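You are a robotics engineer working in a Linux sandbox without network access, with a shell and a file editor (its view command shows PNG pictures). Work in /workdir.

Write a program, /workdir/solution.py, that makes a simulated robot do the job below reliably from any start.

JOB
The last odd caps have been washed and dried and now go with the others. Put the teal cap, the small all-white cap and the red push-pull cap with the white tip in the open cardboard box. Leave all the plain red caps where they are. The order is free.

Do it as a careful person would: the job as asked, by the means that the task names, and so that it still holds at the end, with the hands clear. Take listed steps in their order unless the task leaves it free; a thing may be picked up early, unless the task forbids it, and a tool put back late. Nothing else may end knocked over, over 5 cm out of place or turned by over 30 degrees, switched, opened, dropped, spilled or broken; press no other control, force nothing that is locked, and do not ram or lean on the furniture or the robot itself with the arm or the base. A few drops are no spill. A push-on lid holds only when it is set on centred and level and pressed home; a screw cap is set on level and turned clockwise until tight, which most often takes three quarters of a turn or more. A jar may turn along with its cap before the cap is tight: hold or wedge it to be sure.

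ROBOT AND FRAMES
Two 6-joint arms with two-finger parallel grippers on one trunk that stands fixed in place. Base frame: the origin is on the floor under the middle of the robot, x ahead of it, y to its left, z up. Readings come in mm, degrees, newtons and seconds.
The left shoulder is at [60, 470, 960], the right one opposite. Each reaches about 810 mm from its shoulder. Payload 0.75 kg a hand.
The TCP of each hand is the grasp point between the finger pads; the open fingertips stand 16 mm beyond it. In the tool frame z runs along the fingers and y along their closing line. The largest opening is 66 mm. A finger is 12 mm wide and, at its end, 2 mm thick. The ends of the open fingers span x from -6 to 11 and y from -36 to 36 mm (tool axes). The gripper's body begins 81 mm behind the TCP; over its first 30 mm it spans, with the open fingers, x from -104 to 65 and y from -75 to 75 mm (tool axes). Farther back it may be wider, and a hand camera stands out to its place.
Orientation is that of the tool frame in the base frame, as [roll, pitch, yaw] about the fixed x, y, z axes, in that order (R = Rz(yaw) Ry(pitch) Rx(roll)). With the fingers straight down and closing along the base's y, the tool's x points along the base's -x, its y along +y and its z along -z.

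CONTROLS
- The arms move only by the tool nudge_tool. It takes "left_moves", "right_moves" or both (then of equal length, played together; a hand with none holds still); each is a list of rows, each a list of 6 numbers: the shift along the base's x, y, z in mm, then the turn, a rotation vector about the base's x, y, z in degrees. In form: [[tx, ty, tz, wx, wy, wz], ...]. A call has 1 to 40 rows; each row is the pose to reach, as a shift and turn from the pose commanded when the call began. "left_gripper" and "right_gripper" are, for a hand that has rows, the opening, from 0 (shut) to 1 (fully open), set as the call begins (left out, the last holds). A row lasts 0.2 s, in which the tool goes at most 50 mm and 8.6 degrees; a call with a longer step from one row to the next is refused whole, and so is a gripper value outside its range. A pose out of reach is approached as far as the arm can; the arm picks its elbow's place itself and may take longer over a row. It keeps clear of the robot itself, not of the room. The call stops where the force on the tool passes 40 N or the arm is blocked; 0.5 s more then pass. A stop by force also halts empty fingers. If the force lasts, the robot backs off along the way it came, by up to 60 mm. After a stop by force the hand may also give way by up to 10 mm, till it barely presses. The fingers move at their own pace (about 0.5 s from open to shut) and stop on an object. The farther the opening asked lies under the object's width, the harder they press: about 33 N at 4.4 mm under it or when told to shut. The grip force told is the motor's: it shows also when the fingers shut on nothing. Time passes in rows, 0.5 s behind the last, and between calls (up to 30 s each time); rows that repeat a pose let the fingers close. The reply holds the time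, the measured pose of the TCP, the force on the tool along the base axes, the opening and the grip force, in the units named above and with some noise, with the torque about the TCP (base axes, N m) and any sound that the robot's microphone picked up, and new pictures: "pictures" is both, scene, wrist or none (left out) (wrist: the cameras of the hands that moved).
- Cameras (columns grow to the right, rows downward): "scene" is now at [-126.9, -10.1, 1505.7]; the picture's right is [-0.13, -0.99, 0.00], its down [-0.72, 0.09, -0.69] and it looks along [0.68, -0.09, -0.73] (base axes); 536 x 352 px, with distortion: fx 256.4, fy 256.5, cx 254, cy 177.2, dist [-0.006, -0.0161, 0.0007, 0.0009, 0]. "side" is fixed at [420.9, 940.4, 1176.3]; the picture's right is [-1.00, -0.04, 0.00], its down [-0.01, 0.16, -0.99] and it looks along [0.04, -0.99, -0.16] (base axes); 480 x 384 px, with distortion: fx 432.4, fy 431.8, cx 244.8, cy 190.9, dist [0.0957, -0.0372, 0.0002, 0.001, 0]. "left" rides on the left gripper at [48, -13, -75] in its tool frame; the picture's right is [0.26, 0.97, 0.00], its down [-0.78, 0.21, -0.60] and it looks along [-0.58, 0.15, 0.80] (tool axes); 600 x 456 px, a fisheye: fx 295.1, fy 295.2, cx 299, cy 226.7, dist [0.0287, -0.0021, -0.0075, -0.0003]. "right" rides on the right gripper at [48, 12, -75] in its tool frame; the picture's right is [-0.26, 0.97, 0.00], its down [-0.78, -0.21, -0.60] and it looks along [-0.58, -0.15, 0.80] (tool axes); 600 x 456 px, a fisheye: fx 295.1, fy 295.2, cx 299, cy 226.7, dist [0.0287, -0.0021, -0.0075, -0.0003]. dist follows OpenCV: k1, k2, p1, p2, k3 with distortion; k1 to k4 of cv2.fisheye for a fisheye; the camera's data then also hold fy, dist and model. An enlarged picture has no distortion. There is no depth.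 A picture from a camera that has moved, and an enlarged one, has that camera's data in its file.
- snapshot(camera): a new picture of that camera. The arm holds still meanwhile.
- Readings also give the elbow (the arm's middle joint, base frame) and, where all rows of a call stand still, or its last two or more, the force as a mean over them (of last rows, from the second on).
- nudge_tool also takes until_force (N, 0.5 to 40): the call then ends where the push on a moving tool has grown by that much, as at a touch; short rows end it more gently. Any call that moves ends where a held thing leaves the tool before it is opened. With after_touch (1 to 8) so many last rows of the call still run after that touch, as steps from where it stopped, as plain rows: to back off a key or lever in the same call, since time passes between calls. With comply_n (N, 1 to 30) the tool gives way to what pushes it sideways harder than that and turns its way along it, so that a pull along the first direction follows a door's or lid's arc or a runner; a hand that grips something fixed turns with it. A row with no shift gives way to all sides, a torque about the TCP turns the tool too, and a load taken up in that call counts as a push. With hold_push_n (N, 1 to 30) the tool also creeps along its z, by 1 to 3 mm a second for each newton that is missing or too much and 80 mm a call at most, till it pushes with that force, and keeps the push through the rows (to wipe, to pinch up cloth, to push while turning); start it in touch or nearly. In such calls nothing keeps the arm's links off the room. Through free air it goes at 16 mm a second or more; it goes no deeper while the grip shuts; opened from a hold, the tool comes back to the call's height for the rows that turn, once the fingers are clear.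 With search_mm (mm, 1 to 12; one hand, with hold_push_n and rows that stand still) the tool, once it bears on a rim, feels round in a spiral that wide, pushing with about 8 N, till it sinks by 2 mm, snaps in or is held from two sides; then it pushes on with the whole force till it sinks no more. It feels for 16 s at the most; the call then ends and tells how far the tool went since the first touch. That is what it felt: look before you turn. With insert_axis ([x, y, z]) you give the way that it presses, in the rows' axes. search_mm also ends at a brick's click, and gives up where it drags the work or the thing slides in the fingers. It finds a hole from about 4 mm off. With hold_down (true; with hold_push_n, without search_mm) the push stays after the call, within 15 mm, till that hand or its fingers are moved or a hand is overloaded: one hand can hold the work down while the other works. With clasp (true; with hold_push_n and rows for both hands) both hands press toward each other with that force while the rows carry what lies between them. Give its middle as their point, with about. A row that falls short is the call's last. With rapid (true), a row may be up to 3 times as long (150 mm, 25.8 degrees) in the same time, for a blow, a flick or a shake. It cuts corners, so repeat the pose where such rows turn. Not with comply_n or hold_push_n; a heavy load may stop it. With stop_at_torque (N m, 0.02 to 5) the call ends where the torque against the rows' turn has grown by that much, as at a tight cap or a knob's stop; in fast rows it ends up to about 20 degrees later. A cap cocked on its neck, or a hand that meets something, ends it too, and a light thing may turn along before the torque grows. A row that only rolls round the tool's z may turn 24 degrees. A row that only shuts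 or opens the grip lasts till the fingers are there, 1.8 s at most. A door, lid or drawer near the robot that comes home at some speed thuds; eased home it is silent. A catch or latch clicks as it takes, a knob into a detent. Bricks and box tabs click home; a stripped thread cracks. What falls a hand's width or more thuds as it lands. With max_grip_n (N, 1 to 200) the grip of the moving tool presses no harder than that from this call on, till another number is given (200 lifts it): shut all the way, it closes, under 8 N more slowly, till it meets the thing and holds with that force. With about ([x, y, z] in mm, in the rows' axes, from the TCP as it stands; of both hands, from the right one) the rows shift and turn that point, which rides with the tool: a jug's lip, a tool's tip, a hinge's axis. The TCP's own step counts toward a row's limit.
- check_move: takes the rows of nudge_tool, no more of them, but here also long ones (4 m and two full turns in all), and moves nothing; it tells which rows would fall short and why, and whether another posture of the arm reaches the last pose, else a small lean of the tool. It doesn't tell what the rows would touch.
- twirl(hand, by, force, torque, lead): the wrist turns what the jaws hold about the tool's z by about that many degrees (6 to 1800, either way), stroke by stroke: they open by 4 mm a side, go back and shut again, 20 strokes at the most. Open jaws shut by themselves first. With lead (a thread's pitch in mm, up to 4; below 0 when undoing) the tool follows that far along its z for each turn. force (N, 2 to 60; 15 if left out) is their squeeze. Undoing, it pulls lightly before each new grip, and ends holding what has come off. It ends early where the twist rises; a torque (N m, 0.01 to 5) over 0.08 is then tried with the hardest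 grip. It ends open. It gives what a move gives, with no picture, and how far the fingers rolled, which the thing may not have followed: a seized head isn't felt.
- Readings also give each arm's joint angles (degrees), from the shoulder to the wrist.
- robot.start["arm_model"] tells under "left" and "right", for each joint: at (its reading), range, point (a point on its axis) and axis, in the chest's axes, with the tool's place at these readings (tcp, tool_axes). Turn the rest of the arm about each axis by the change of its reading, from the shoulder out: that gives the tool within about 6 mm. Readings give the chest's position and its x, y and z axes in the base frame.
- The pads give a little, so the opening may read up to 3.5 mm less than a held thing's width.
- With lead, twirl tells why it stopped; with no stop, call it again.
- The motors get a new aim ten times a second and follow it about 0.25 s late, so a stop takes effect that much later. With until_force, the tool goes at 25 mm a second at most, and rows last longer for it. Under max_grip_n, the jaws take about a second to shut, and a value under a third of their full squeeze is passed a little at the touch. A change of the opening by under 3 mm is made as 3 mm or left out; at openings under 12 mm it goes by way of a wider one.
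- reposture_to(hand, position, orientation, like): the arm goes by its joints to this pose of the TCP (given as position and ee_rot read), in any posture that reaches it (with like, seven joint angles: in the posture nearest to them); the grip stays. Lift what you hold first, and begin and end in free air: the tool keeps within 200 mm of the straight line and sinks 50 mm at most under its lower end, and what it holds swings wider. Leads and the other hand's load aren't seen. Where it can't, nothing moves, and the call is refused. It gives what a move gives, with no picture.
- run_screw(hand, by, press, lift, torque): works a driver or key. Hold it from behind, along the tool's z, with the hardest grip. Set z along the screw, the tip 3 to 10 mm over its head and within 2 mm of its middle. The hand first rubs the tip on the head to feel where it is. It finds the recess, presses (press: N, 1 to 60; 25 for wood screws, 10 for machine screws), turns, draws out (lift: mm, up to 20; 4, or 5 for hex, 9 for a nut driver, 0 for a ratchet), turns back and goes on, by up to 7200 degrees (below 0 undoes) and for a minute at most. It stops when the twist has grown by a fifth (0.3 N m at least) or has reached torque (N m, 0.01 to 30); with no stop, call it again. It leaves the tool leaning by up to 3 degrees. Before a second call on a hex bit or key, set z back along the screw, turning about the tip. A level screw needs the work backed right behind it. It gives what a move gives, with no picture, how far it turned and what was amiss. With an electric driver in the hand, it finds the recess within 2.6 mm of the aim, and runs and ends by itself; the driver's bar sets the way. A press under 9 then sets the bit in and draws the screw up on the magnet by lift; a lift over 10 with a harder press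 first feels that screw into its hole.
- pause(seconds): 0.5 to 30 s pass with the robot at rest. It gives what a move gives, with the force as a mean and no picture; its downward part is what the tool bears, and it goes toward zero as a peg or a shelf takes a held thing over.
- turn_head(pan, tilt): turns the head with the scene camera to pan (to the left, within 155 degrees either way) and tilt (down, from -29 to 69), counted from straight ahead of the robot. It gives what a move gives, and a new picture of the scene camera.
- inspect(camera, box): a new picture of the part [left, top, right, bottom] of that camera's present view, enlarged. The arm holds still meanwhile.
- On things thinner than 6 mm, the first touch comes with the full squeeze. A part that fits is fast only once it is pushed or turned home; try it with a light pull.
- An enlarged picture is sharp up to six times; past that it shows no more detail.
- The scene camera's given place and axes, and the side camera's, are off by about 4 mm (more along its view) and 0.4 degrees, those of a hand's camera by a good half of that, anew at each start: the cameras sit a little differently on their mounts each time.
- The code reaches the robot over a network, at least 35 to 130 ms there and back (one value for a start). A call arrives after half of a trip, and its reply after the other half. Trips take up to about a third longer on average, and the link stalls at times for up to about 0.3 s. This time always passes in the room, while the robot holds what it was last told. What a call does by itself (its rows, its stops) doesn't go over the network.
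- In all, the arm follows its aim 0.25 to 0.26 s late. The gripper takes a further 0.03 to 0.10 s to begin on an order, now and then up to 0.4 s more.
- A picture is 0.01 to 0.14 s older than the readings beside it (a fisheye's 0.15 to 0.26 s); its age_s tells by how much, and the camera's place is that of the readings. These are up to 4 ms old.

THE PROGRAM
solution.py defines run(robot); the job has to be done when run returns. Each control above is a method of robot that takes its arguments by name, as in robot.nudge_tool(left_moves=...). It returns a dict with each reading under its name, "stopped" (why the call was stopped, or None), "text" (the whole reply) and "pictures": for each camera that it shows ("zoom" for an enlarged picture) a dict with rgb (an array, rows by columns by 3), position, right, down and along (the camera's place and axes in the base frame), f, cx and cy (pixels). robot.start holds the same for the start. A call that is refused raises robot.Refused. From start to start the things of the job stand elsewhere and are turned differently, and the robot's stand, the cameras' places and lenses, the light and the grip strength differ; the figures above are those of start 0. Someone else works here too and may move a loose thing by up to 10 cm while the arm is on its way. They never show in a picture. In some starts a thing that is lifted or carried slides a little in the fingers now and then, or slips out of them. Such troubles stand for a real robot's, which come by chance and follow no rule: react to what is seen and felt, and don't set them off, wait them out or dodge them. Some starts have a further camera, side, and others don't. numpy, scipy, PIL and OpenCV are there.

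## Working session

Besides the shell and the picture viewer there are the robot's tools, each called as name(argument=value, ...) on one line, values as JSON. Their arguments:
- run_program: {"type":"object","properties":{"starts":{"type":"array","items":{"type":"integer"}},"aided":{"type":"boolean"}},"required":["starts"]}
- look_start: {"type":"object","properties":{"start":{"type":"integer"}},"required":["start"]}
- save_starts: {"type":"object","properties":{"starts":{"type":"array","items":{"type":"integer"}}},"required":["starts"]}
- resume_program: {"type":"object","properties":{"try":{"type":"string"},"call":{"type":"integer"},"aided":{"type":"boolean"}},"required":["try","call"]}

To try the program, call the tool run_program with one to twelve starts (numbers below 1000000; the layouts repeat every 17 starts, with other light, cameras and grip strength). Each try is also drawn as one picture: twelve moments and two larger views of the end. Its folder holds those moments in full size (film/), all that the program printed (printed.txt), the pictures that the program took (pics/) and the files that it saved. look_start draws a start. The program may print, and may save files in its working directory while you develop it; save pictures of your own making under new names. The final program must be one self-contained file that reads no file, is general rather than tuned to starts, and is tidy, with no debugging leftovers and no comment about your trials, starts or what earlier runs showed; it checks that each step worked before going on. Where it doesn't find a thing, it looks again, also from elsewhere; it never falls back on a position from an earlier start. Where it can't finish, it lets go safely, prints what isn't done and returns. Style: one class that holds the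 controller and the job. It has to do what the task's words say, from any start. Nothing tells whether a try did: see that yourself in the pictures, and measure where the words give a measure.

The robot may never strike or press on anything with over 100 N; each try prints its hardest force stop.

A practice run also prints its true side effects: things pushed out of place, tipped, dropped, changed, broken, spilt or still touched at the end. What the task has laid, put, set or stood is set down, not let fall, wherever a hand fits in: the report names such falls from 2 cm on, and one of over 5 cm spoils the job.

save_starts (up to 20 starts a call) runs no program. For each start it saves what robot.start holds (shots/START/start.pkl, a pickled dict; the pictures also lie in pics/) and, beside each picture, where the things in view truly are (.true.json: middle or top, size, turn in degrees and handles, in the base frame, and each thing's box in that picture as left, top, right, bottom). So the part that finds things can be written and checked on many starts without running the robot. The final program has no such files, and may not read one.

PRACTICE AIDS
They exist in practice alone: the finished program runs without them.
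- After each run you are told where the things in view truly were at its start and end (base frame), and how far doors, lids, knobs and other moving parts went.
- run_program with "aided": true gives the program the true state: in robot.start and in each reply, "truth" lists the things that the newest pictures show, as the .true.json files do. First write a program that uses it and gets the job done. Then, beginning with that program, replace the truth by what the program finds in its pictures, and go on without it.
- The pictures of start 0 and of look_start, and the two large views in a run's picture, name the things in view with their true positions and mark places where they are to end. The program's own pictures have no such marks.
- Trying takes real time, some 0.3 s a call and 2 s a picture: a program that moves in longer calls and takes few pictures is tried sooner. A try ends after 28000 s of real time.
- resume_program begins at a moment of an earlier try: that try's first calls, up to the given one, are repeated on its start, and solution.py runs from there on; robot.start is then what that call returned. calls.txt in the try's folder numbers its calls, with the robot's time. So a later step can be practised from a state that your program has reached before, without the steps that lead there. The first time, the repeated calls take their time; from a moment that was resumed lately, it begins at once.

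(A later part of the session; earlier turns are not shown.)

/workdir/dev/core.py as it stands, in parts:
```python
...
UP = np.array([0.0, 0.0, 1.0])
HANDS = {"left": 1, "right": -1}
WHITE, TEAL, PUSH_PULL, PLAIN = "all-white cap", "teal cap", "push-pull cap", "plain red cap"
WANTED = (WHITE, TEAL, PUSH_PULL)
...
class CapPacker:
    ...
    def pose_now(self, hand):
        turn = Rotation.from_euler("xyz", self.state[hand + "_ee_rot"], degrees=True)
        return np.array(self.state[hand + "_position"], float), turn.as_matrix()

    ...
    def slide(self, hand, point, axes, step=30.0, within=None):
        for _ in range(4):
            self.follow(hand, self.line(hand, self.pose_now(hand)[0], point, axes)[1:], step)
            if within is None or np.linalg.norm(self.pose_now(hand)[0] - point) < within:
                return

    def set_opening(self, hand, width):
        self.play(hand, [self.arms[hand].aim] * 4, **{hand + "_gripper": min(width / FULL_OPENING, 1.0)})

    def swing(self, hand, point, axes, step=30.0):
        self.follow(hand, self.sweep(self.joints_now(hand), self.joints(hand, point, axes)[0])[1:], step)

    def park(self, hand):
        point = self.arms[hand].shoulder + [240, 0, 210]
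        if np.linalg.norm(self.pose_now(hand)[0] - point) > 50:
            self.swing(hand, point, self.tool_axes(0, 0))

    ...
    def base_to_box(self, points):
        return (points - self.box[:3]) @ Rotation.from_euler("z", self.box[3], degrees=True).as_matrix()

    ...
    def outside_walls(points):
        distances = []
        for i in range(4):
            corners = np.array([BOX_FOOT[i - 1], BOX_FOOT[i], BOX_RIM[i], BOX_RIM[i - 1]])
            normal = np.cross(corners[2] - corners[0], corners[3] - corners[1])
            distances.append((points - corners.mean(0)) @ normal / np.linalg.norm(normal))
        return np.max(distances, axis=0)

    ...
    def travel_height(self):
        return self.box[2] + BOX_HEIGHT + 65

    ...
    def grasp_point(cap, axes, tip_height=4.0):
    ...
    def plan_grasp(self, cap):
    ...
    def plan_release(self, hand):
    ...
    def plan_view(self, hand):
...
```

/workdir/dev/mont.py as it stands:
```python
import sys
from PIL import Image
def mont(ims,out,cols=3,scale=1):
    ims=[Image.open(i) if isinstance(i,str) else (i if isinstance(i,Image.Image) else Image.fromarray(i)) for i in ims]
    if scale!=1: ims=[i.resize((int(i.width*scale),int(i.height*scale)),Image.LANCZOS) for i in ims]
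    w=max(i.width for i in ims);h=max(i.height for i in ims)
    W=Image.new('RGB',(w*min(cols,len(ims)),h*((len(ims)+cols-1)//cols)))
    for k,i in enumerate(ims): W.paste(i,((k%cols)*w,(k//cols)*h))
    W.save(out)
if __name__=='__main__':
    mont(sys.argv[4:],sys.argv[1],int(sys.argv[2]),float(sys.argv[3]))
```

```bash
cd /workdir && cat > dev/e5.py <<'E'

import pickle
np.set_printoptions(precision=1,suppress=True,linewidth=170)
def project(pic,P):
    P=np.atleast_2d(P).astype(float)
    M=np.array([pic['right'],pic['down'],pic['along']]); c=(P-pic['position'])@M.T
    if pic.get('model')=='fisheye':
        r=np.hypot(c[:,0],c[:,1]); th=np.arctan2(r,c[:,2]); k=pic['dist']
        td=th*(1+k[0]*th**2+k[1]*th**4+k[2]*th**6+k[3]*th**8)
        xy=c[:,:2]*(td/np.maximum(r,1e-9))[:,None]
    else: xy=c[:,:2]/c[:,2:]
    return xy*[pic['f'],pic.get('fy',pic['f'])]+[pic['cx'],pic['cy']]
K={'brown bottle cap':WHITE,'washed bottle cap':TEAL,'push-pull cap':PUSH_PULL,'dried bottle cap':PLAIN}
class Dev(CapPacker):
    log=[]
    def rec(s,r,tag,**kw):
        pic=list(r['pictures'].values())[0]
        s.log.append(dict(tag=tag,pic=pic,truth=r['truth'],state={k:v for k,v in s.state.items() if k not in('pictures','truth','arm_model')},**kw)); return r
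    def campic(s,cam):
        pic=dict(s.robot.start['pictures'][cam])
        if cam in HANDS:
            st=s.robot.start; R0=Rotation.from_euler('xyz',st[cam+'_ee_rot'],degrees=True).as_matrix(); p,R=s.pose_now(cam); D=R@R0.T
            pic['position']=p+D@(pic['position']-st[cam+'_position'])
            for a in('right','down','along'): pic[a]=D@pic[a]
        return pic
    def zoom(s,cam,P,rad,tag,**kw):
        pic=s.campic(cam); uv=project(pic,P)[0]; half=pic['f']*rad/np.linalg.norm(P-pic['position']); H,W=pic['rgb'].shape[:2]
        hv=half if cam in HANDS else half*.65
        box=np.clip([uv[0]-half,uv[1]-hv,uv[0]+half,uv[1]+hv],0,[W,H,W,H])
        return s.rec(s.robot.inspect(camera=cam,box=box.tolist()),tag,cam=cam,**kw)
    def caps_of(s,truth):
        return [SimpleNamespace(kind=K[t['name']],middle=np.array(t['centre'],float),axis=UP,tilt=t['tilt']) for t in truth if t['name'] in K and t['centre'][2]<760 and 'size' in t and (s.box is None or s.outside_walls(s.base_to_box(np.array(t['centre'])))>0)]
    def survey(s,first=False):
        r=s.rec(s.robot.snapshot(camera='scene'),'scene')
        b=[t for t in r['truth'] if t['name']=='cardboard box'][0]
        s.box=np.r_[b['centre'][:2],720,(b['yaw']%360)-180]
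        if first: s.zoom('scene',s.box[:3]+[0,0,150],300,'boxzoom')
        r=s.zoom('scene',s.box[:3]+[-170,-40,10],300,'strip')
        s.caps=s.caps_of(r['truth'])
        if first:
            for c in s.caps: s.zoom('scene',c.middle,150,'scenecap',kind=c.kind,at=c.middle)
    def inside(s,hand):
        p,R=s.plan_view(hand); s.swing(hand,p,R)
        print('view err',s.pose_now(hand)[0]-p,'F',np.linalg.norm(s.state[hand+'_ft_force']).round(1))
        s.rec(s.robot.snapshot(camera=hand),'inside',cam=hand,box=s.box)
        s.zoom(hand,s.box[:3],200,'insidez',box=s.box)
    def job(s):
        s.taken=np.mgrid[-75:90:10,-140:-3:8].reshape(2,-1).T
        for h in HANDS: s.park(h)
        s.survey(True)
        for attempt in range(6):
            plans=[(s.plan_grasp(c),c) for c in s.caps if c.kind in WANTED]
            plans=[p for p in plans if p[0]]
            if not plans: break
            g,cap=max(plans,key=lambda p:p[0].merit); h=g.hand; R=g.axes
            print('PICK',cap.kind,cap.middle,h,g.info,round(g.room,1))
            hover=s.grasp_point(cap,R)-80*R[:,2]; top=np.r_[hover[:2],s.travel_height()]
            try:
                s.set_opening(h,g.opening); s.swing(h,top,R)
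                s.rec(s.robot.snapshot(camera='scene'),'scene_top')
                ok=True
                for back in (80,35,0):
                    p=s.grasp_point(cap,R,6)-back*R[:,2]
                    s.slide(h,p,R,30 if back==80 else 12,within=2 if back==0 else None)
                    r=s.zoom(h,cap.middle,45 if back else 42,'wrist',kind=cap.kind,at=cap.middle,back=back)
                    print('  back',back,'err',s.pose_now(h)[0]-p,'F',np.linalg.norm(s.state[h+'_ft_force']).round(1),s.state[h+'_joint angles'])
                    now=[c for c in s.caps_of(r['truth']) if c.kind==cap.kind]
                    if not now or np.linalg.norm(now[0].middle-cap.middle)>5:
                        print('  MOVED',now and now[0].middle); ok=False; s.slide(h,hover,R); s.slide(h,top,R); break
                if ok:
                    s.set_opening(h,0); gaps=[s.state[h+'_finger_gap']]
                    s.zoom(h,cap.middle,42,'held',kind=cap.kind,at=cap.middle)
                    p=s.pose_now(h)[0]; s.slide(h,np.r_[p[:2],s.travel_height()],R,25); gaps.append(s.state[h+'_finger_gap']); heard=[s.state.get('heard')]
                    rel=s.plan_release(h); s.swing(h,rel.above,rel.axes,25); gaps.append(s.state[h+'_finger_gap']); heard.append(s.state.get('heard'))
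                    print('  above err',s.pose_now(h)[0]-rel.above,'F',np.linalg.norm(s.state[h+'_ft_force']).round(1),rel.info)
                    s.rec(s.robot.snapshot(camera='scene'),'scene_over')
                    s.slide(h,rel.point,rel.axes,12); gaps.append(s.state[h+'_finger_gap'])
                    print('  rel err',s.pose_now(h)[0]-rel.point,'F',np.linalg.norm(s.state[h+'_ft_force']).round(1),'spot',rel.spot)
                    s.set_opening(h,46); heard.append(s.state.get('heard')); print('  gaps',gaps,heard)
                    s.taken=np.vstack([s.taken,s.base_to_box(rel.spot)[:2]+[[0,0]]])
                    s.slide(h,rel.above,rel.axes); s.set_opening(h,66)
                    s.inside(h)
            except RuntimeError as e:
                print('  STOP',e)
                p,R=s.pose_now(h); s.slide(h,np.r_[p[:2],max(p[2],s.travel_height())],R)
            s.park(h); s.survey()
def run(robot):
    d=Dev(robot)
    try: d.job()
    finally: pickle.dump(d.log,open('log.pkl','wb'))
E
cat dev/core.py dev/e5.py > solution.py
```

```text
(no output)
```

run_program(starts=[3,9], aided=true)

```text
start 3: the program ran to its end; ended at 130 s after 78 calls; force stops 0; side effects: none; picture: runs/007_start3/film.png
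truly, at the start (base frame, mm): brown bottle cap middle [430.0, 90.0, 728.0], turned -180.0 degrees; cardboard box middle [601.0, 5.0, 867.0], turned 180.0 degrees; washed bottle cap middle [384.0, -29.0, 730.0], turned -96.0 degrees; push-pull cap middle [400.0, -106.0, 739.0], turned -130.0 degrees
truly, at the end (base frame, mm): brown bottle cap middle [690.0, 100.0, 736.0], turned -98.0 degrees; cardboard box middle [601.0, 5.0, 867.0], turned -180.0 degrees; washed bottle cap middle [661.0, 43.0, 734.0], turned -166.0 degrees; push-pull cap middle [584.0, 73.0, 743.0], turned -106.0 degrees
truly, parts that move: marked box flap turns from 75 (shut) to 170 (open) degrees: -0 at the start, -0 to -0 on the way, -0 at the end; back box flap turns from 75 (shut) to 170 (open) degrees: -0 at the start, -0 to -0 on the way, -0 at the end; front box flap turns from 75 (shut) to 170 (open) degrees: -0 at the start, -0 to -0 on the way, -0 at the end; outer box flap turns from 250 (shut) to 0 (open) degrees: -0 at the start, -0 to -0 on the way, -0 at the end; green bucket handle turns from 0 (shut) to 256 (open) degrees: -0 at the start, -0 to -0 on the way, -0 at the end
PICK push-pull cap [ 400. -106.  739.] right (0, 25, array([ 55.,  53.,  85., -39.,  33.,  86.])) 29.2
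  back 80 err [-1.6 -2.7  1.3] F 7.3 [58.9, 28.5, 0.0, 102.5, -34.1, 40.6, 84.0]
  back 35 err [-1.3  0.  -0.6] F 14.6 [56.7, 35.6, 0.0, 99.7, -36.5, 35.9, 85.0]
  back 0 err [ 0.7 -1.1 -1.4] F 14.4 [55.0, 41.2, 0.0, 96.8, -39.4, 33.3, 86.6]
  above err [-0.3 -2.5 -1.4] F 28.4 (31, 65, 12, 28, 50)
  rel err [ 2.1 -1.1  0.3] F 6.4 spot [566.  55. 920.]
  gaps [26.6, 26.6, 26.6, 26.6] [None, None, 'thud']
view err [-2.9  2.4  3.8] F 13.2
PICK all-white cap [430.  90. 728.] left (-10, 30, array([-53.,  55.,  83.,  48.,  28., -83.])) 23.0
  back 80 err [ 5.4 -3.1  3.7] F 7.4 [57.1, 30.5, 0.0, 101.3, -42.5, 33.9, 80.7]
  back 35 err [-2.4  3.2 -2. ] F 15.0 [55.1, 37.2, 0.0, 99.2, -45.5, 29.8, 82.3]
  back 0 err [-0.7  0.9  1.1] F 16.1 [53.4, 42.8, 0.0, 94.8, -46.9, 27.8, 82.8]
  above err [-1.7 -2.  -2.1] F 13.2 (-50, 50, 15, 37, 50)
  rel err [ 1.4 -0.3 -0.5] F 28.4 spot [606.  85. 920.]
  gaps [22.6, 22.6, 22.6, 22.6] [None, None, 'thud']
view err [0.3 1.1 2.4] F 23.5
PICK teal cap [384. -29. 730.] left (-60, 25, array([-56.,  62.,  65.,  -3.,  28.,   6.])) 48.2
  back 80 err [-1.6  0.1 -2.2] F 7.4 [56.5, 36.7, 0.0, 87.9, 2.7, 30.5, -5.8]
  back 35 err [-1.5  1.3 -1.6] F 20.3 [56.3, 44.2, 0.0, 82.1, 3.8, 29.3, -6.7]
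  back 0 err [0.4 1.1 0.4] F 23.5 [56.3, 50.2, 0.0, 76.8, 3.6, 28.0, -6.6]
  above err [ 2.8 -0.8 -3.2] F 18.0 (-35, 60, 15, 32, 50)
  rel err [ 2.5 -1.4 -6.8] F 37.1 spot [646.  55. 920.]
  gaps [24.1, 24.0, 24.0, 24.0] [None, None, 'thud']
view err [-0.1  2.1  9.9] F 31.8

start 9: the program ran to its end; ended at 148 s after 88 calls; force stops 0; side effects: none; picture: runs/007_start9/film.png
truly, at the start (base frame, mm): brown bottle cap middle [380.0, 90.0, 728.0], turned -180.0 degrees; cardboard box middle [551.0, 5.0, 867.0], turned 180.0 degrees; washed bottle cap middle [356.0, -23.0, 730.0], turned 169.0 degrees; push-pull cap middle [403.0, -137.0, 739.0], turned -162.0 degrees
truly, at the end (base frame, mm): brown bottle cap middle [584.0, 28.0, 732.0], turned -61.0 degrees; cardboard box middle [551.0, 5.0, 867.0], turned 180.0 degrees; washed bottle cap middle [536.0, 53.0, 734.0], turned 91.0 degrees; push-pull cap middle [633.0, 25.0, 738.0], turned 159.0 degrees
truly, parts that move: marked box flap turns from 75 (shut) to 170 (open) degrees: -0 at the start, -0 to -0 on the way, -0 at the end; back box flap turns from 75 (shut) to 170 (open) degrees: -0 at the start, -0 to -0 on the way, -0 at the end; front box flap turns from 75 (shut) to 170 (open) degrees: -0 at the start, -0 to -0 on the way, -0 at the end; outer box flap turns from 250 (shut) to 0 (open) degrees: -0 at the start, -0 to -0 on the way, -0 at the end; green bucket handle turns from 0 (shut) to 256 (open) degrees: -0 at the start, -0 to -0 on the way, -0 at the end; white bucket handle turns from 0 (shut) to 256 (open) degrees: -0 at the start, -0 to -0 on the way, -0 at the end
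PICK teal cap [356. -23. 730.] right (60, 25, array([56., 54., 83.,  6., 18., -9.])) 25.5
  back 80 err [ 0.8 -1.9  0.4] F 5.6 [55.3, 27.5, 0.0, 104.6, 4.7, 22.7, -8.6]
  back 35 err [-0.   0.6 -0.8] F 13.6 [55.6, 35.9, 0.0, 99.0, 6.0, 20.5, -9.7]
  back 0 err [ 0.3 -0.2  0.1] F 13.8 [55.7, 41.9, 0.0, 94.9, 6.0, 18.5, -9.7]
  above err [ 1.3 -0.5 -1.6] F 7.4 (19, 65, 19, 34, 50)
  rel err [ 1.4 -1.  -1.2] F 23.0 spot [516.  55. 920.]
  gaps [23.8, 23.8, 23.8, 23.8] [None, None, 'thud']
view err [-1.2  0.3  7.2] F 5.5
PICK all-white cap [380.  90. 728.] left (0, 30, array([ -60.,   53.,   87.,   50.,   35., -100.])) 23.4
  back 80 err [-1.6 -2.   0.6] F 6.6 [65.5, 29.7, 0.0, 103.4, -43.3, 42.0, 97.1]
  back 35 err [ 0.7  2.9 -0.5] F 14.8 [62.0, 35.9, 0.0, 101.5, -46.6, 37.2, 98.6]
  back 0 err [ 0.7 -0.1 -1.1] F 12.9 [60.2, 41.7, 0.0, 97.9, -49.1, 35.1, 100.4]
  above err [-1.4 -0.3  1. ] F 24.8 (-68, 45, 18, 39, 50)
  rel err [ 0.3 -1.  -1.8] F 24.7 spot [556.  85. 920.]
  gaps [22.7, 22.7, 22.7, 22.7] [None, None, 'thud']
view err [2.1 0.2 0.3] F 5.7
PICK push-pull cap [ 403. -137.  739.] right (-10, 45, array([ 61.,  55.,  93., -75.,  44., 133.])) 17.2
  back 80 err [-1.8 -3.8 -0.8] F 6.1 [68.9, 32.8, 0.0, 110.3, -65.0, 50.1, 128.9]
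  MOVED [376. -74. 739.]
PICK push-pull cap [376. -74. 739.] right (0, 30, array([ 62.,  55.,  83., -47.,  37.,  99.])) 17.9
  back 80 err [-0.9 -3.2  1.6] F 5.8 [66.4, 31.0, 0.0, 100.6, -41.7, 44.0, 96.4]
  back 35 err [ 0.7  0.6 -1.9] F 12.7 [63.7, 38.2, 0.0, 97.2, -44.7, 39.6, 97.4]
  back 0 err [-0.6 -0.7 -0.1] F 14.3 [61.7, 42.9, 0.0, 94.9, -47.0, 36.9, 98.6]
  above err [ 2.1 -2.7 -1.6] F 23.2 (59, 75, 13, 30, 50)
  rel err [ 1.2 -0.2  0.5] F 6.2 spot [596.  55. 920.]
  gaps [26.6, 26.6, 26.6, 26.6] [None, None, 'thud']
view err [ 1.5 -2.3  2.2] F 15.1
```

```bash
cd /workdir; cat runs/007_start3/printed.txt
```

```text
PICK push-pull cap [ 400. -106.  739.] right (0, 25, array([ 55.,  53.,  85., -39.,  33.,  86.])) 29.2
  back 80 err [-1.6 -2.7  1.3] F 7.3 [58.9, 28.5, 0.0, 102.5, -34.1, 40.6, 84.0]
  back 35 err [-1.3  0.  -0.6] F 14.6 [56.7, 35.6, 0.0, 99.7, -36.5, 35.9, 85.0]
  back 0 err [ 0.7 -1.1 -1.4] F 14.4 [55.0, 41.2, 0.0, 96.8, -39.4, 33.3, 86.6]
  above err [-0.3 -2.5 -1.4] F 28.4 (31, 65, 12, 28, 50)
  rel err [ 2.1 -1.1  0.3] F 6.4 spot [566.  55. 920.]
  gaps [26.6, 26.6, 26.6, 26.6] [None, None, 'thud']
view err [-2.9  2.4  3.8] F 13.2
PICK all-white cap [430.  90. 728.] left (-10, 30, array([-53.,  55.,  83.,  48.,  28., -83.])) 23.0
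  back 80 err [ 5.4 -3.1  3.7] F 7.4 [57.1, 30.5, 0.0, 101.3, -42.5, 33.9, 80.7]
  back 35 err [-2.4  3.2 -2. ] F 15.0 [55.1, 37.2, 0.0, 99.2, -45.5, 29.8, 82.3]
  back 0 err [-0.7  0.9  1.1] F 16.1 [53.4, 42.8, 0.0, 94.8, -46.9, 27.8, 82.8]
  above err [-1.7 -2.  -2.1] F 13.2 (-50, 50, 15, 37, 50)
  rel err [ 1.4 -0.3 -0.5] F 28.4 spot [606.  85. 920.]
  gaps [22.6, 22.6, 22.6, 22.6] [None, None, 'thud']
view err [0.3 1.1 2.4] F 23.5
PICK teal cap [384. -29. 730.] left (-60, 25, array([-56.,  62.,  65.,  -3.,  28.,   6.])) 48.2
  back 80 err [-1.6  0.1 -2.2] F 7.4 [56.5, 36.7, 0.0, 87.9, 2.7, 30.5, -5.8]
  back 35 err [-1.5  1.3 -1.6] F 20.3 [56.3, 44.2, 0.0, 82.1, 3.8, 29.3, -6.7]
  back 0 err [0.4 1.1 0.4] F 23.5 [56.3, 50.2, 0.0, 76.8, 3.6, 28.0, -6.6]
  above err [ 2.8 -0.8 -3.2] F 18.0 (-35, 60, 15, 32, 50)
  rel err [ 2.5 -1.4 -6.8] F 37.1 spot [646.  55. 920.]
  gaps [24.1, 24.0, 24.0, 24.0] [None, None, 'thud']
view err [-0.1  2.1  9.9] F 31.8
```

```bash
cd /workdir && cat > dev/show.py <<'E'
import sys,pickle; sys.path.insert(0,'/workdir/dev')
from mont import mont
tags=sys.argv[1].split(','); cols=int(sys.argv[2]); sc=float(sys.argv[3])
ims=[]
for r in sys.argv[4:]:
    for e in pickle.load(open(r+'/log.pkl','rb')):
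        if e['tag'] in tags: ims.append(e['pic']['rgb'])
mont(ims,'/workdir/pics/a.png',cols,sc); print(len(ims))
E
python3 dev/show.py wrist,held 8 0.4 runs/007_start3 runs/007_start9; cp pics/a.png pics/b.png; python3 dev/show.py boxzoom,scenecap,strip 4 0.9 runs/007_start3
```

```text
25
8
```

View /workdir/pics/b.png

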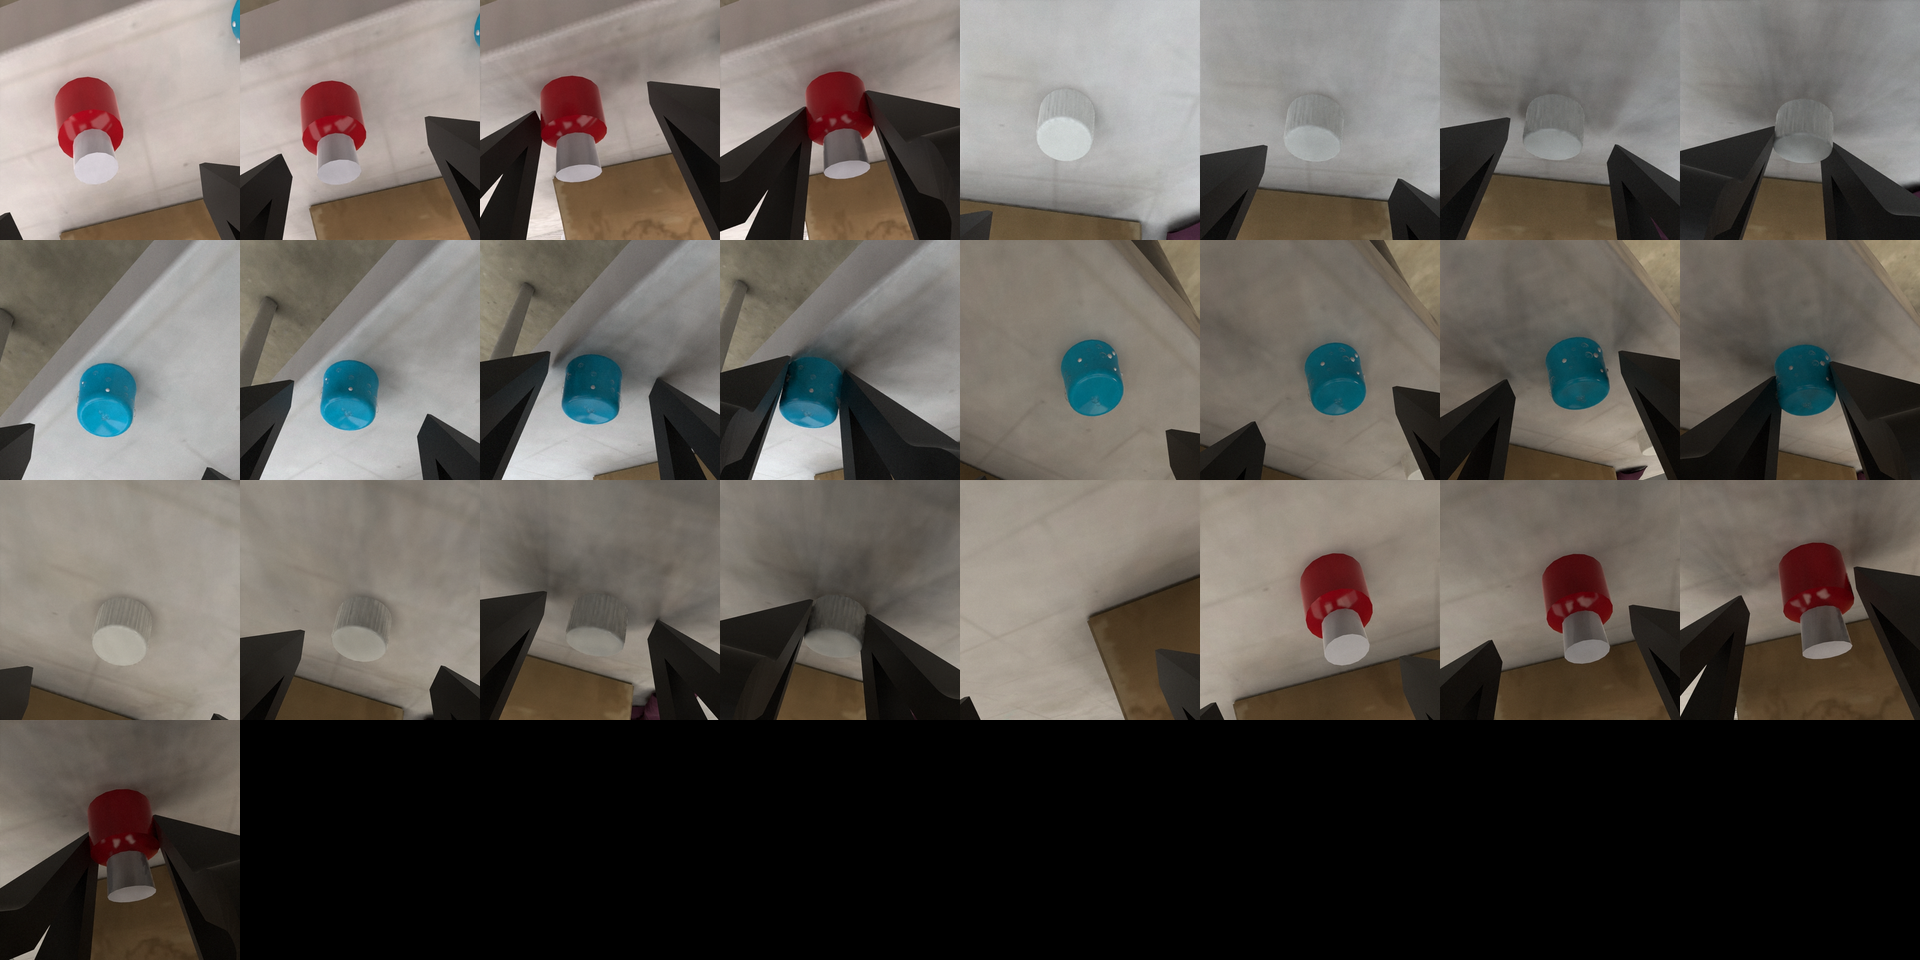

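View /workdir/pics/a.png

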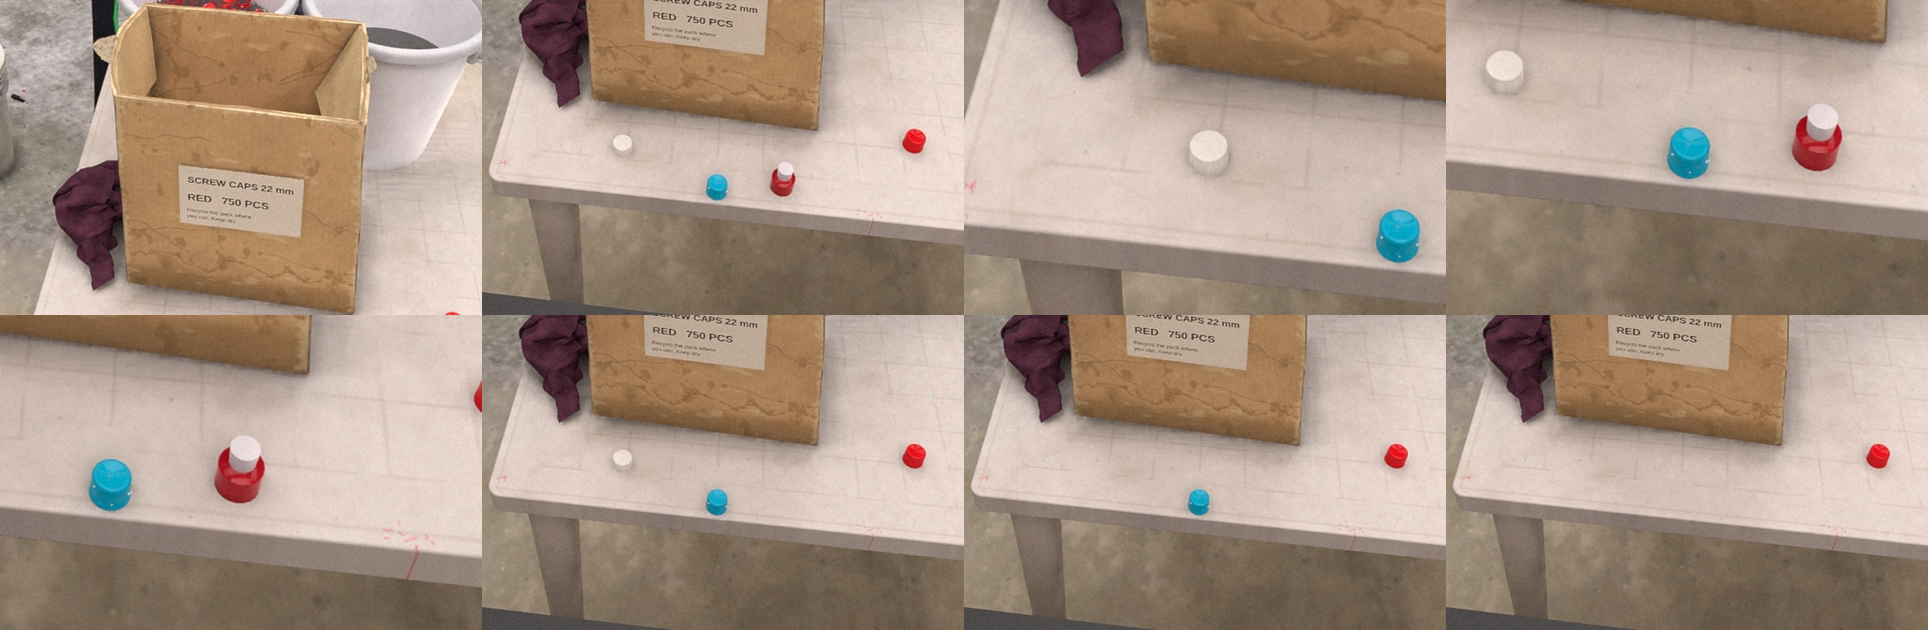

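```bash
cd /workdir && cat dev/core.py
```

```text
from types import SimpleNamespace

import cv2
import numpy as np
from scipy.optimize import least_squares, minimize
from scipy.spatial.transform import Rotation

UP = np.array([0.0, 0.0, 1.0])
HANDS = {"left": 1, "right": -1}
WHITE, TEAL, PUSH_PULL, PLAIN = "all-white cap", "teal cap", "push-pull cap", "plain red cap"
WANTED = (WHITE, TEAL, PUSH_PULL)
SHAPES = {
    WHITE: [(0, 12), (16, 12)],
    TEAL: [(0, 13), (20, 13)],
    PLAIN: [(0, 13), (20, 13)],
    PUSH_PULL: [(0, 14), (20, 14), (25, 8), (38, 8)],
}
BOX_FOOT = np.array([[-99, 133, 0], [-113, -158, 0], [94, -160, 0], [107, 130, 0]], float)
BOX_RIM = np.array([[-75, 139, 288], [-91, -124, 290], [105, -135, 287], [117, 135, 287]], float)
BOX_HEIGHT = 295
JOINT_LOW = np.array([-120, -70, 22, -130, 12, -168])
JOINT_HIGH = np.array([120, 78, 160, 130, 122, 168])
PLAY = np.array([0.1, 0.95, 0.3, 0.0, 0.1, 0.0])
FOREARM_TO_TOOL = np.array([[0.0, 0.0, 1.0], [0.0, 1.0, 0.0], [-1.0, 0.0, 0.0]])
FINGER_BALLS = np.array([
    [2, 1, 12, 4], [4, 1, 12, 4], [-2, 2, 0, 5], [8, 2, 0, 5], [-6, 6, -15, 7], [12, 6, -15, 7],
    [-10, 11, -32, 10], [16, 11, -32, 10], [-12, 15, -50, 12], [21, 15, -50, 12], [2, 16, -66, 14]], float)
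BODY_BALLS = np.array(
    [[x, y, -85, 17] for x in (-18, 18) for y in (-32, 0, 32)]
    + [[x, y, -85, 15] for x in (-10, 10) for y in (-63, 63)]
    + [[52, y, -77, 14] for y in (-12, 12)]
    + [[x, y, z, 21] for x, z in ((-68, -119), (-91, -107)) for y in (-8, 8)]
    + [[0, 0, -120, 32], [-5, 0, -160, 38], [0, 0, -200, 36]], float)
PAD_X, TIP_Z, TIP_HALF = 3.0, 16.0, 5.0
FULL_OPENING = 66.0
TRUNK_CORNER = np.array([180.0, 835.0])


class CapPacker:
    def __init__(self, robot):
        self.robot = robot
        self.state = robot.start
        self.box = None
        self.caps = []
        self.taken = np.zeros((0, 2))
        self.arms = {}
        for hand in HANDS:
            model = robot.start["arm_model"][hand]
            shoulder, elbow, wrist = (np.array(model["point"][i]) for i in (1, 3, 5))
            self.arms[hand] = SimpleNamespace(
                shoulder=shoulder + robot.start["chest position"], upper=np.linalg.norm(elbow - shoulder),
                fore=np.linalg.norm(wrist - elbow), tool=np.linalg.norm(model["tcp"] - wrist))
            self.arms[hand].aim = self.joints_now(hand)
            self.arms[hand].heading = np.zeros(6)

    # Kinematics

    @staticmethod
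    def tool_axes(azimuth, tilt, roll=0.0):
        angles = np.stack(np.broadcast_arrays(azimuth, 180.0 - np.asarray(tilt), roll), -1)
        return Rotation.from_euler("ZYZ", angles, degrees=True).as_matrix()

    def joints(self, hand, points, axes):
        arm = self.arms[hand]
        points = np.reshape(points, (-1, 3))
        axes = np.broadcast_to(axes, (len(points), 3, 3))
        x, y, up = (points - arm.tool * axes[:, :, 2] - arm.shoulder).T
        out = np.hypot(x, y)
        span = np.hypot(out, up)
        cosine = (arm.upper ** 2 + span ** 2 - arm.fore ** 2) / (2 * arm.upper * span)
        upper = np.arctan2(up, out) + np.arccos(np.clip(cosine, -1, 1))
        fore = np.arctan2(up - arm.upper * np.sin(upper), out - arm.upper * np.cos(upper))
        yaw = np.arctan2(y, x)
        forearm = Rotation.from_euler("ZY", np.c_[yaw, -fore])
        wrist = (forearm.inv() * Rotation.from_matrix(axes @ FOREARM_TO_TOOL.T)).as_euler("XYX")
        return np.degrees(np.c_[yaw, np.pi / 2 - upper, upper - fore, wrist])

    def poses(self, hand, joints):
        arm = self.arms[hand]
        angles = np.radians(np.reshape(joints, (-1, 6)))
        yaw, upper = angles[:, 0], np.pi / 2 - angles[:, 1]
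        forearm = Rotation.from_euler("ZY", np.c_[yaw, angles[:, 2] - upper])
        elbows = arm.shoulder + Rotation.from_euler("ZY", np.c_[yaw, -upper]).apply([arm.upper, 0, 0])
        axes = (forearm * Rotation.from_euler("XYX", angles[:, 3:])).as_matrix() @ FOREARM_TO_TOOL
        return elbows + forearm.apply([arm.fore, 0, 0]) + arm.tool * axes[:, :, 2], axes, elbows

    def pose_now(self, hand):
        turn = Rotation.from_euler("xyz", self.state[hand + "_ee_rot"], degrees=True)
        return np.array(self.state[hand + "_position"], float), turn.as_matrix()

    def joints_now(self, hand):
        return self.joints(hand, *self.pose_now(hand))[0]

    # Motion

    def follow(self, hand, path, step=30.0, **options):
        arm = self.arms[hand]
        path = np.vstack([self.joints_now(hand), path])
        sag = arm.aim - path[0] - arm.heading * PLAY
        path = self.resample(hand, path, step)
        aims, farthest = [], path[0].copy()
        for joints in path[1:]:
            moved = joints - farthest
            arm.heading = np.where(np.abs(moved) > 0.1, np.sign(moved), arm.heading)
            farthest = np.where(moved * arm.heading > 0, joints, farthest)
            aims.append(joints + sag + arm.heading * PLAY)
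        rows = []
        for before, after in zip([arm.aim] + aims, aims):
            parts = int(self.lengths(hand, [before, after], 46.0)[0]) + 1
            rows += list(np.linspace(before, after, parts + 1)[1:])
        rows.append(rows[-1])
        for first in range(0, len(rows), 40):
            self.play(hand, rows[first:first + 40], **options)

    def lengths(self, hand, path, step):
        points, axes, _ = self.poses(hand, path)
        turns = Rotation.from_matrix(axes[1:] @ axes[:-1].transpose(0, 2, 1)).magnitude()
        shifts = np.linalg.norm(np.diff(points, axis=0), axis=1)
        return np.maximum(shifts / step, np.degrees(turns) / min(step / 4, 8.0))

    def resample(self, hand, path, step):
        along = np.r_[0, np.cumsum(self.lengths(hand, path, step) + 1e-6)]
        count = int(along[-1] * 1.2) + 2
        speed = np.minimum(np.minimum(np.arange(1, count + 1), np.arange(count, 0, -1)), 3)
        marks = np.r_[0, np.cumsum(speed)] / speed.sum() * along[-1]
        return np.stack([np.interp(marks, along, column) for column in path.T], 1)

    def play(self, hand, aims, **options):
        arm = self.arms[hand]
        points, axes, _ = self.poses(hand, [arm.aim] + list(aims))
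        turns = Rotation.from_matrix(axes[1:] @ axes[0].T).as_rotvec(degrees=True)
        rows = np.c_[points[1:] - points[0], turns].tolist()
        self.state = self.robot.nudge_tool(**{hand + "_moves": rows}, **options)
        arm.aim = aims[-1]
        if self.state["stopped"]:
            if "measured one" in self.state["stopped"]:
                arm.aim, arm.heading = self.joints_now(hand), np.zeros(6)
            raise RuntimeError(self.state["stopped"])

    def line(self, hand, start, end, axes):
        count = int(np.linalg.norm(end - start) / 15) + 2
        return self.joints(hand, np.linspace(start, end, count), axes)

    @staticmethod
    def sweep(start, end):
        return np.linspace(start, end, int(np.abs(end - start).max() / 2) + 2)

    def slide(self, hand, point, axes, step=30.0, within=None):
        for _ in range(4):
            self.follow(hand, self.line(hand, self.pose_now(hand)[0], point, axes)[1:], step)
            if within is None or np.linalg.norm(self.pose_now(hand)[0] - point) < within:
                return

    def set_opening(self, hand, width):
        self.play(hand, [self.arms[hand].aim] * 4, **{hand + "_gripper": min(width / FULL_OPENING, 1.0)})

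    def swing(self, hand, point, axes, step=30.0):
        self.follow(hand, self.sweep(self.joints_now(hand), self.joints(hand, point, axes)[0])[1:], step)

    def park(self, hand):
        point = self.arms[hand].shoulder + [240, 0, 210]
        if np.linalg.norm(self.pose_now(hand)[0] - point) > 50:
            self.swing(hand, point, self.tool_axes(0, 0))

    # Planning

    def box_to_base(self, points):
        return Rotation.from_euler("z", self.box[3], degrees=True).apply(points) + self.box[:3]

    def base_to_box(self, points):
        return (points - self.box[:3]) @ Rotation.from_euler("z", self.box[3], degrees=True).as_matrix()

    @staticmethod
    def outside_walls(points):
        distances = []
        for i in range(4):
            corners = np.array([BOX_FOOT[i - 1], BOX_FOOT[i], BOX_RIM[i], BOX_RIM[i - 1]])
            normal = np.cross(corners[2] - corners[0], corners[3] - corners[1])
            distances.append((points - corners.mean(0)) @ normal / np.linalg.norm(normal))
        return np.max(distances, axis=0)

    def clearance(self, hand, joints, opening, others=()):
        points, axes, elbows = self.poses(hand, joints)
        finger = FINGER_BALLS + [0, opening / 2, 0, 0]
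        balls = np.vstack([finger, finger * [1, -1, 1, 1], BODY_BALLS])
        centres = points[:, None] + balls[:, :3] @ axes.transpose(0, 2, 1)
        radii = balls[:, 3] + 0.08 * np.linalg.norm(balls[:, :3], axis=1)
        forearm = np.linspace(centres[:, -1], elbows, 8, axis=1)[:, 1:]
        centres, radii = np.concatenate([centres, forearm], 1), np.r_[radii, np.full(7, 45.0)]
        local = self.base_to_box(centres)
        wall = self.outside_walls(local)
        gaps = [np.hypot(np.maximum(np.maximum(wall - 3, -wall - 28), 0), np.maximum(local[..., 2] - BOX_HEIGHT, 0)),
                np.linalg.norm(np.maximum(centres[..., [0, 2]] - TRUNK_CORNER, 0), axis=-1),
                local[..., 2] + np.where(np.arange(len(radii)) < 2 * len(finger), 100, 0)]
        for cap in others:
            height, radius = SHAPES[cap.kind][-1][0], SHAPES[cap.kind][0][1]
            offset = centres - cap.middle
            along = np.abs(offset @ cap.axis)
            across = np.linalg.norm(np.cross(offset, cap.axis), axis=-1)
            gaps.append(np.hypot(np.maximum(across - radius, 0), np.maximum(along - height / 2, 0)) + 5)
        reachable = np.all((joints > JOINT_LOW) & (joints < JOINT_HIGH), axis=1)
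        return np.where(reachable, (np.min(gaps, axis=0) - radii).min(1), -np.inf)

    def travel_height(self):
        return self.box[2] + BOX_HEIGHT + 65

    @staticmethod
    def grasp_point(cap, axes, tip_height=4.0):
        (_, radius), (body, _) = SHAPES[cap.kind][:2]
        length = SHAPES[cap.kind][-1][0]
        if abs(cap.axis[2]) > 0.7:
            table = cap.middle[2] - length / 2
            spot = np.r_[cap.middle[:2], table + min(body - 4, 13)]
        else:
            table = cap.middle[2] - radius
            spot = cap.middle + cap.axis * (body - length) / 2
        across, along = axes[..., 0], axes[..., 2]
        height = table + tip_height - TIP_Z * along[..., 2] + TIP_HALF * np.abs(across[..., 2])
        return spot + ((height - spot[2]) / along[..., 2])[..., None] * along - PAD_X * across

    def plan_grasp(self, cap):
        others = [other for other in self.caps if other is not cap]
        azimuth, tilt = (grid.ravel() for grid in np.meshgrid(np.arange(-120, 121, 10), np.arange(5, 51, 5)))
        axes = self.tool_axes(azimuth, tilt)
        grasp = self.grasp_point(cap, axes)
        hover = grasp - 80 * axes[:, :, 2]
        stations = [grasp - back * axes[:, :, 2] for back in (20, 40, 60)]
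        for foot in (grasp, hover):
            stations += [foot + share * (self.travel_height() - foot[:, 2:]) * UP for share in (0, .1, .3, .5, .7, .85, 1)]
        opening = 2 * SHAPES[cap.kind][0][1] + 22
        best = None
        for hand in HANDS:
            release = self.plan_release(hand)
            if release is None:
                continue
            joints = np.array([self.joints(hand, points, axes) for points in stations])
            room = self.clearance(hand, joints.reshape(-1, 6), opening, others).reshape(len(stations), -1).min(0)
            skew = np.degrees(np.arcsin(np.abs(axes[:, :, 1] @ cap.axis))) * (abs(cap.axis[2]) < 0.7)
            merit = (np.minimum(room, 18) - 0.15 * np.abs(tilt - 25) - 0.03 * np.abs(joints[3, :, 3]) - 0.4 * skew
                     - 0.1 * np.maximum(55 - joints[:, :, 2].min(0), 0) + 0.1 * release.room
                     - 0.15 * np.maximum(25 - joints[:, :, 4].min(0), 0) - 0.04 * (release.point[2] - self.box[2]))
            i = np.argmax(merit)
            if room[i] > 0 and (best is None or merit[i] > best.merit):
                best = SimpleNamespace(hand=hand, axes=axes[i], opening=opening, merit=merit[i], room=room[i],
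                                       info=(int(azimuth[i]), int(tilt[i]), joints[3, i].round()))
        return best

    def plan_release(self, hand):
        for wanted_room in (50, 42, 34, 26, 0):
            spot = self.free_spot(hand, wanted_room)
            if spot is None:
                continue
            towards = spot - self.arms[hand].shoulder
            grids = np.meshgrid(np.arange(-30, 31, 15) + np.degrees(np.arctan2(towards[1], towards[0])),
                                np.arange(20, 76, 5), np.arange(-60, 101, 8) + self.box[2] + BOX_HEIGHT)
            azimuth, tilt, height = (grid.ravel() for grid in grids)
            axes = self.tool_axes(azimuth, tilt)
            points = np.c_[np.tile(spot[:2], (len(tilt), 1)), height] - axes @ [PAD_X, 0, 8]
            above = np.c_[points[:, :2], np.maximum(points[:, 2] + 10, self.travel_height())]
            low, high = self.joints(hand, points, axes), self.joints(hand, above, axes)
            room = np.minimum(self.clearance(hand, low, 46), self.clearance(hand, high, 46))
            merit = np.where(room > 12, 0.5 * np.minimum(room, 30) - height - np.maximum(35 - high[:, 2], 0), -np.inf)
            i = np.argmax(merit)
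            if room[i] > 12:
                return SimpleNamespace(point=points[i], above=above[i], axes=axes[i], spot=spot, room=wanted_room,
                                       info=(round(azimuth[i]), int(tilt[i]), round(room[i]), round(high[i, 2]), wanted_room))
        return None

    def plan_view(self, hand):
        middle = self.box_to_base(BOX_RIM.mean(0))
        towards = middle - self.arms[hand].shoulder
        bearing = np.arctan2(towards[1], towards[0])
        grids = np.meshgrid(np.arange(0, 121, 15), np.arange(40, 71, 5), np.arange(70, 131, 15))
        back, tilt, height = (grid.ravel() for grid in grids)
        axes = self.tool_axes(np.degrees(bearing), tilt, -160 * HANDS[hand])
        points = middle + np.c_[-back * np.cos(bearing), -back * np.sin(bearing), height]
        room = self.clearance(hand, self.joints(hand, points, axes), FULL_OPENING)
        i = np.argmax(np.where(room > 25, -back - 1.5 * tilt - 0.2 * height, -np.inf))
        return (points[i], axes[i]) if room[i] > 25 else None

    def free_spot(self, hand, wanted_room):
        spots = np.mgrid[-120:121:5, -160:161:5, 200:201].reshape(3, -1).T
        spots = spots[self.outside_walls(spots) < -48]
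        room = np.linalg.norm(spots[:, None, :2] - self.taken, axis=-1).min(1, initial=100)
        spots = self.box_to_base(spots[room >= wanted_room])
        if len(spots) == 0:
            return None
        return spots[np.argmin(np.linalg.norm(spots - self.arms[hand].shoulder, axis=1) + 0.8 * np.linalg.norm(spots[:, :2] - self.box[:2], axis=1))]
```

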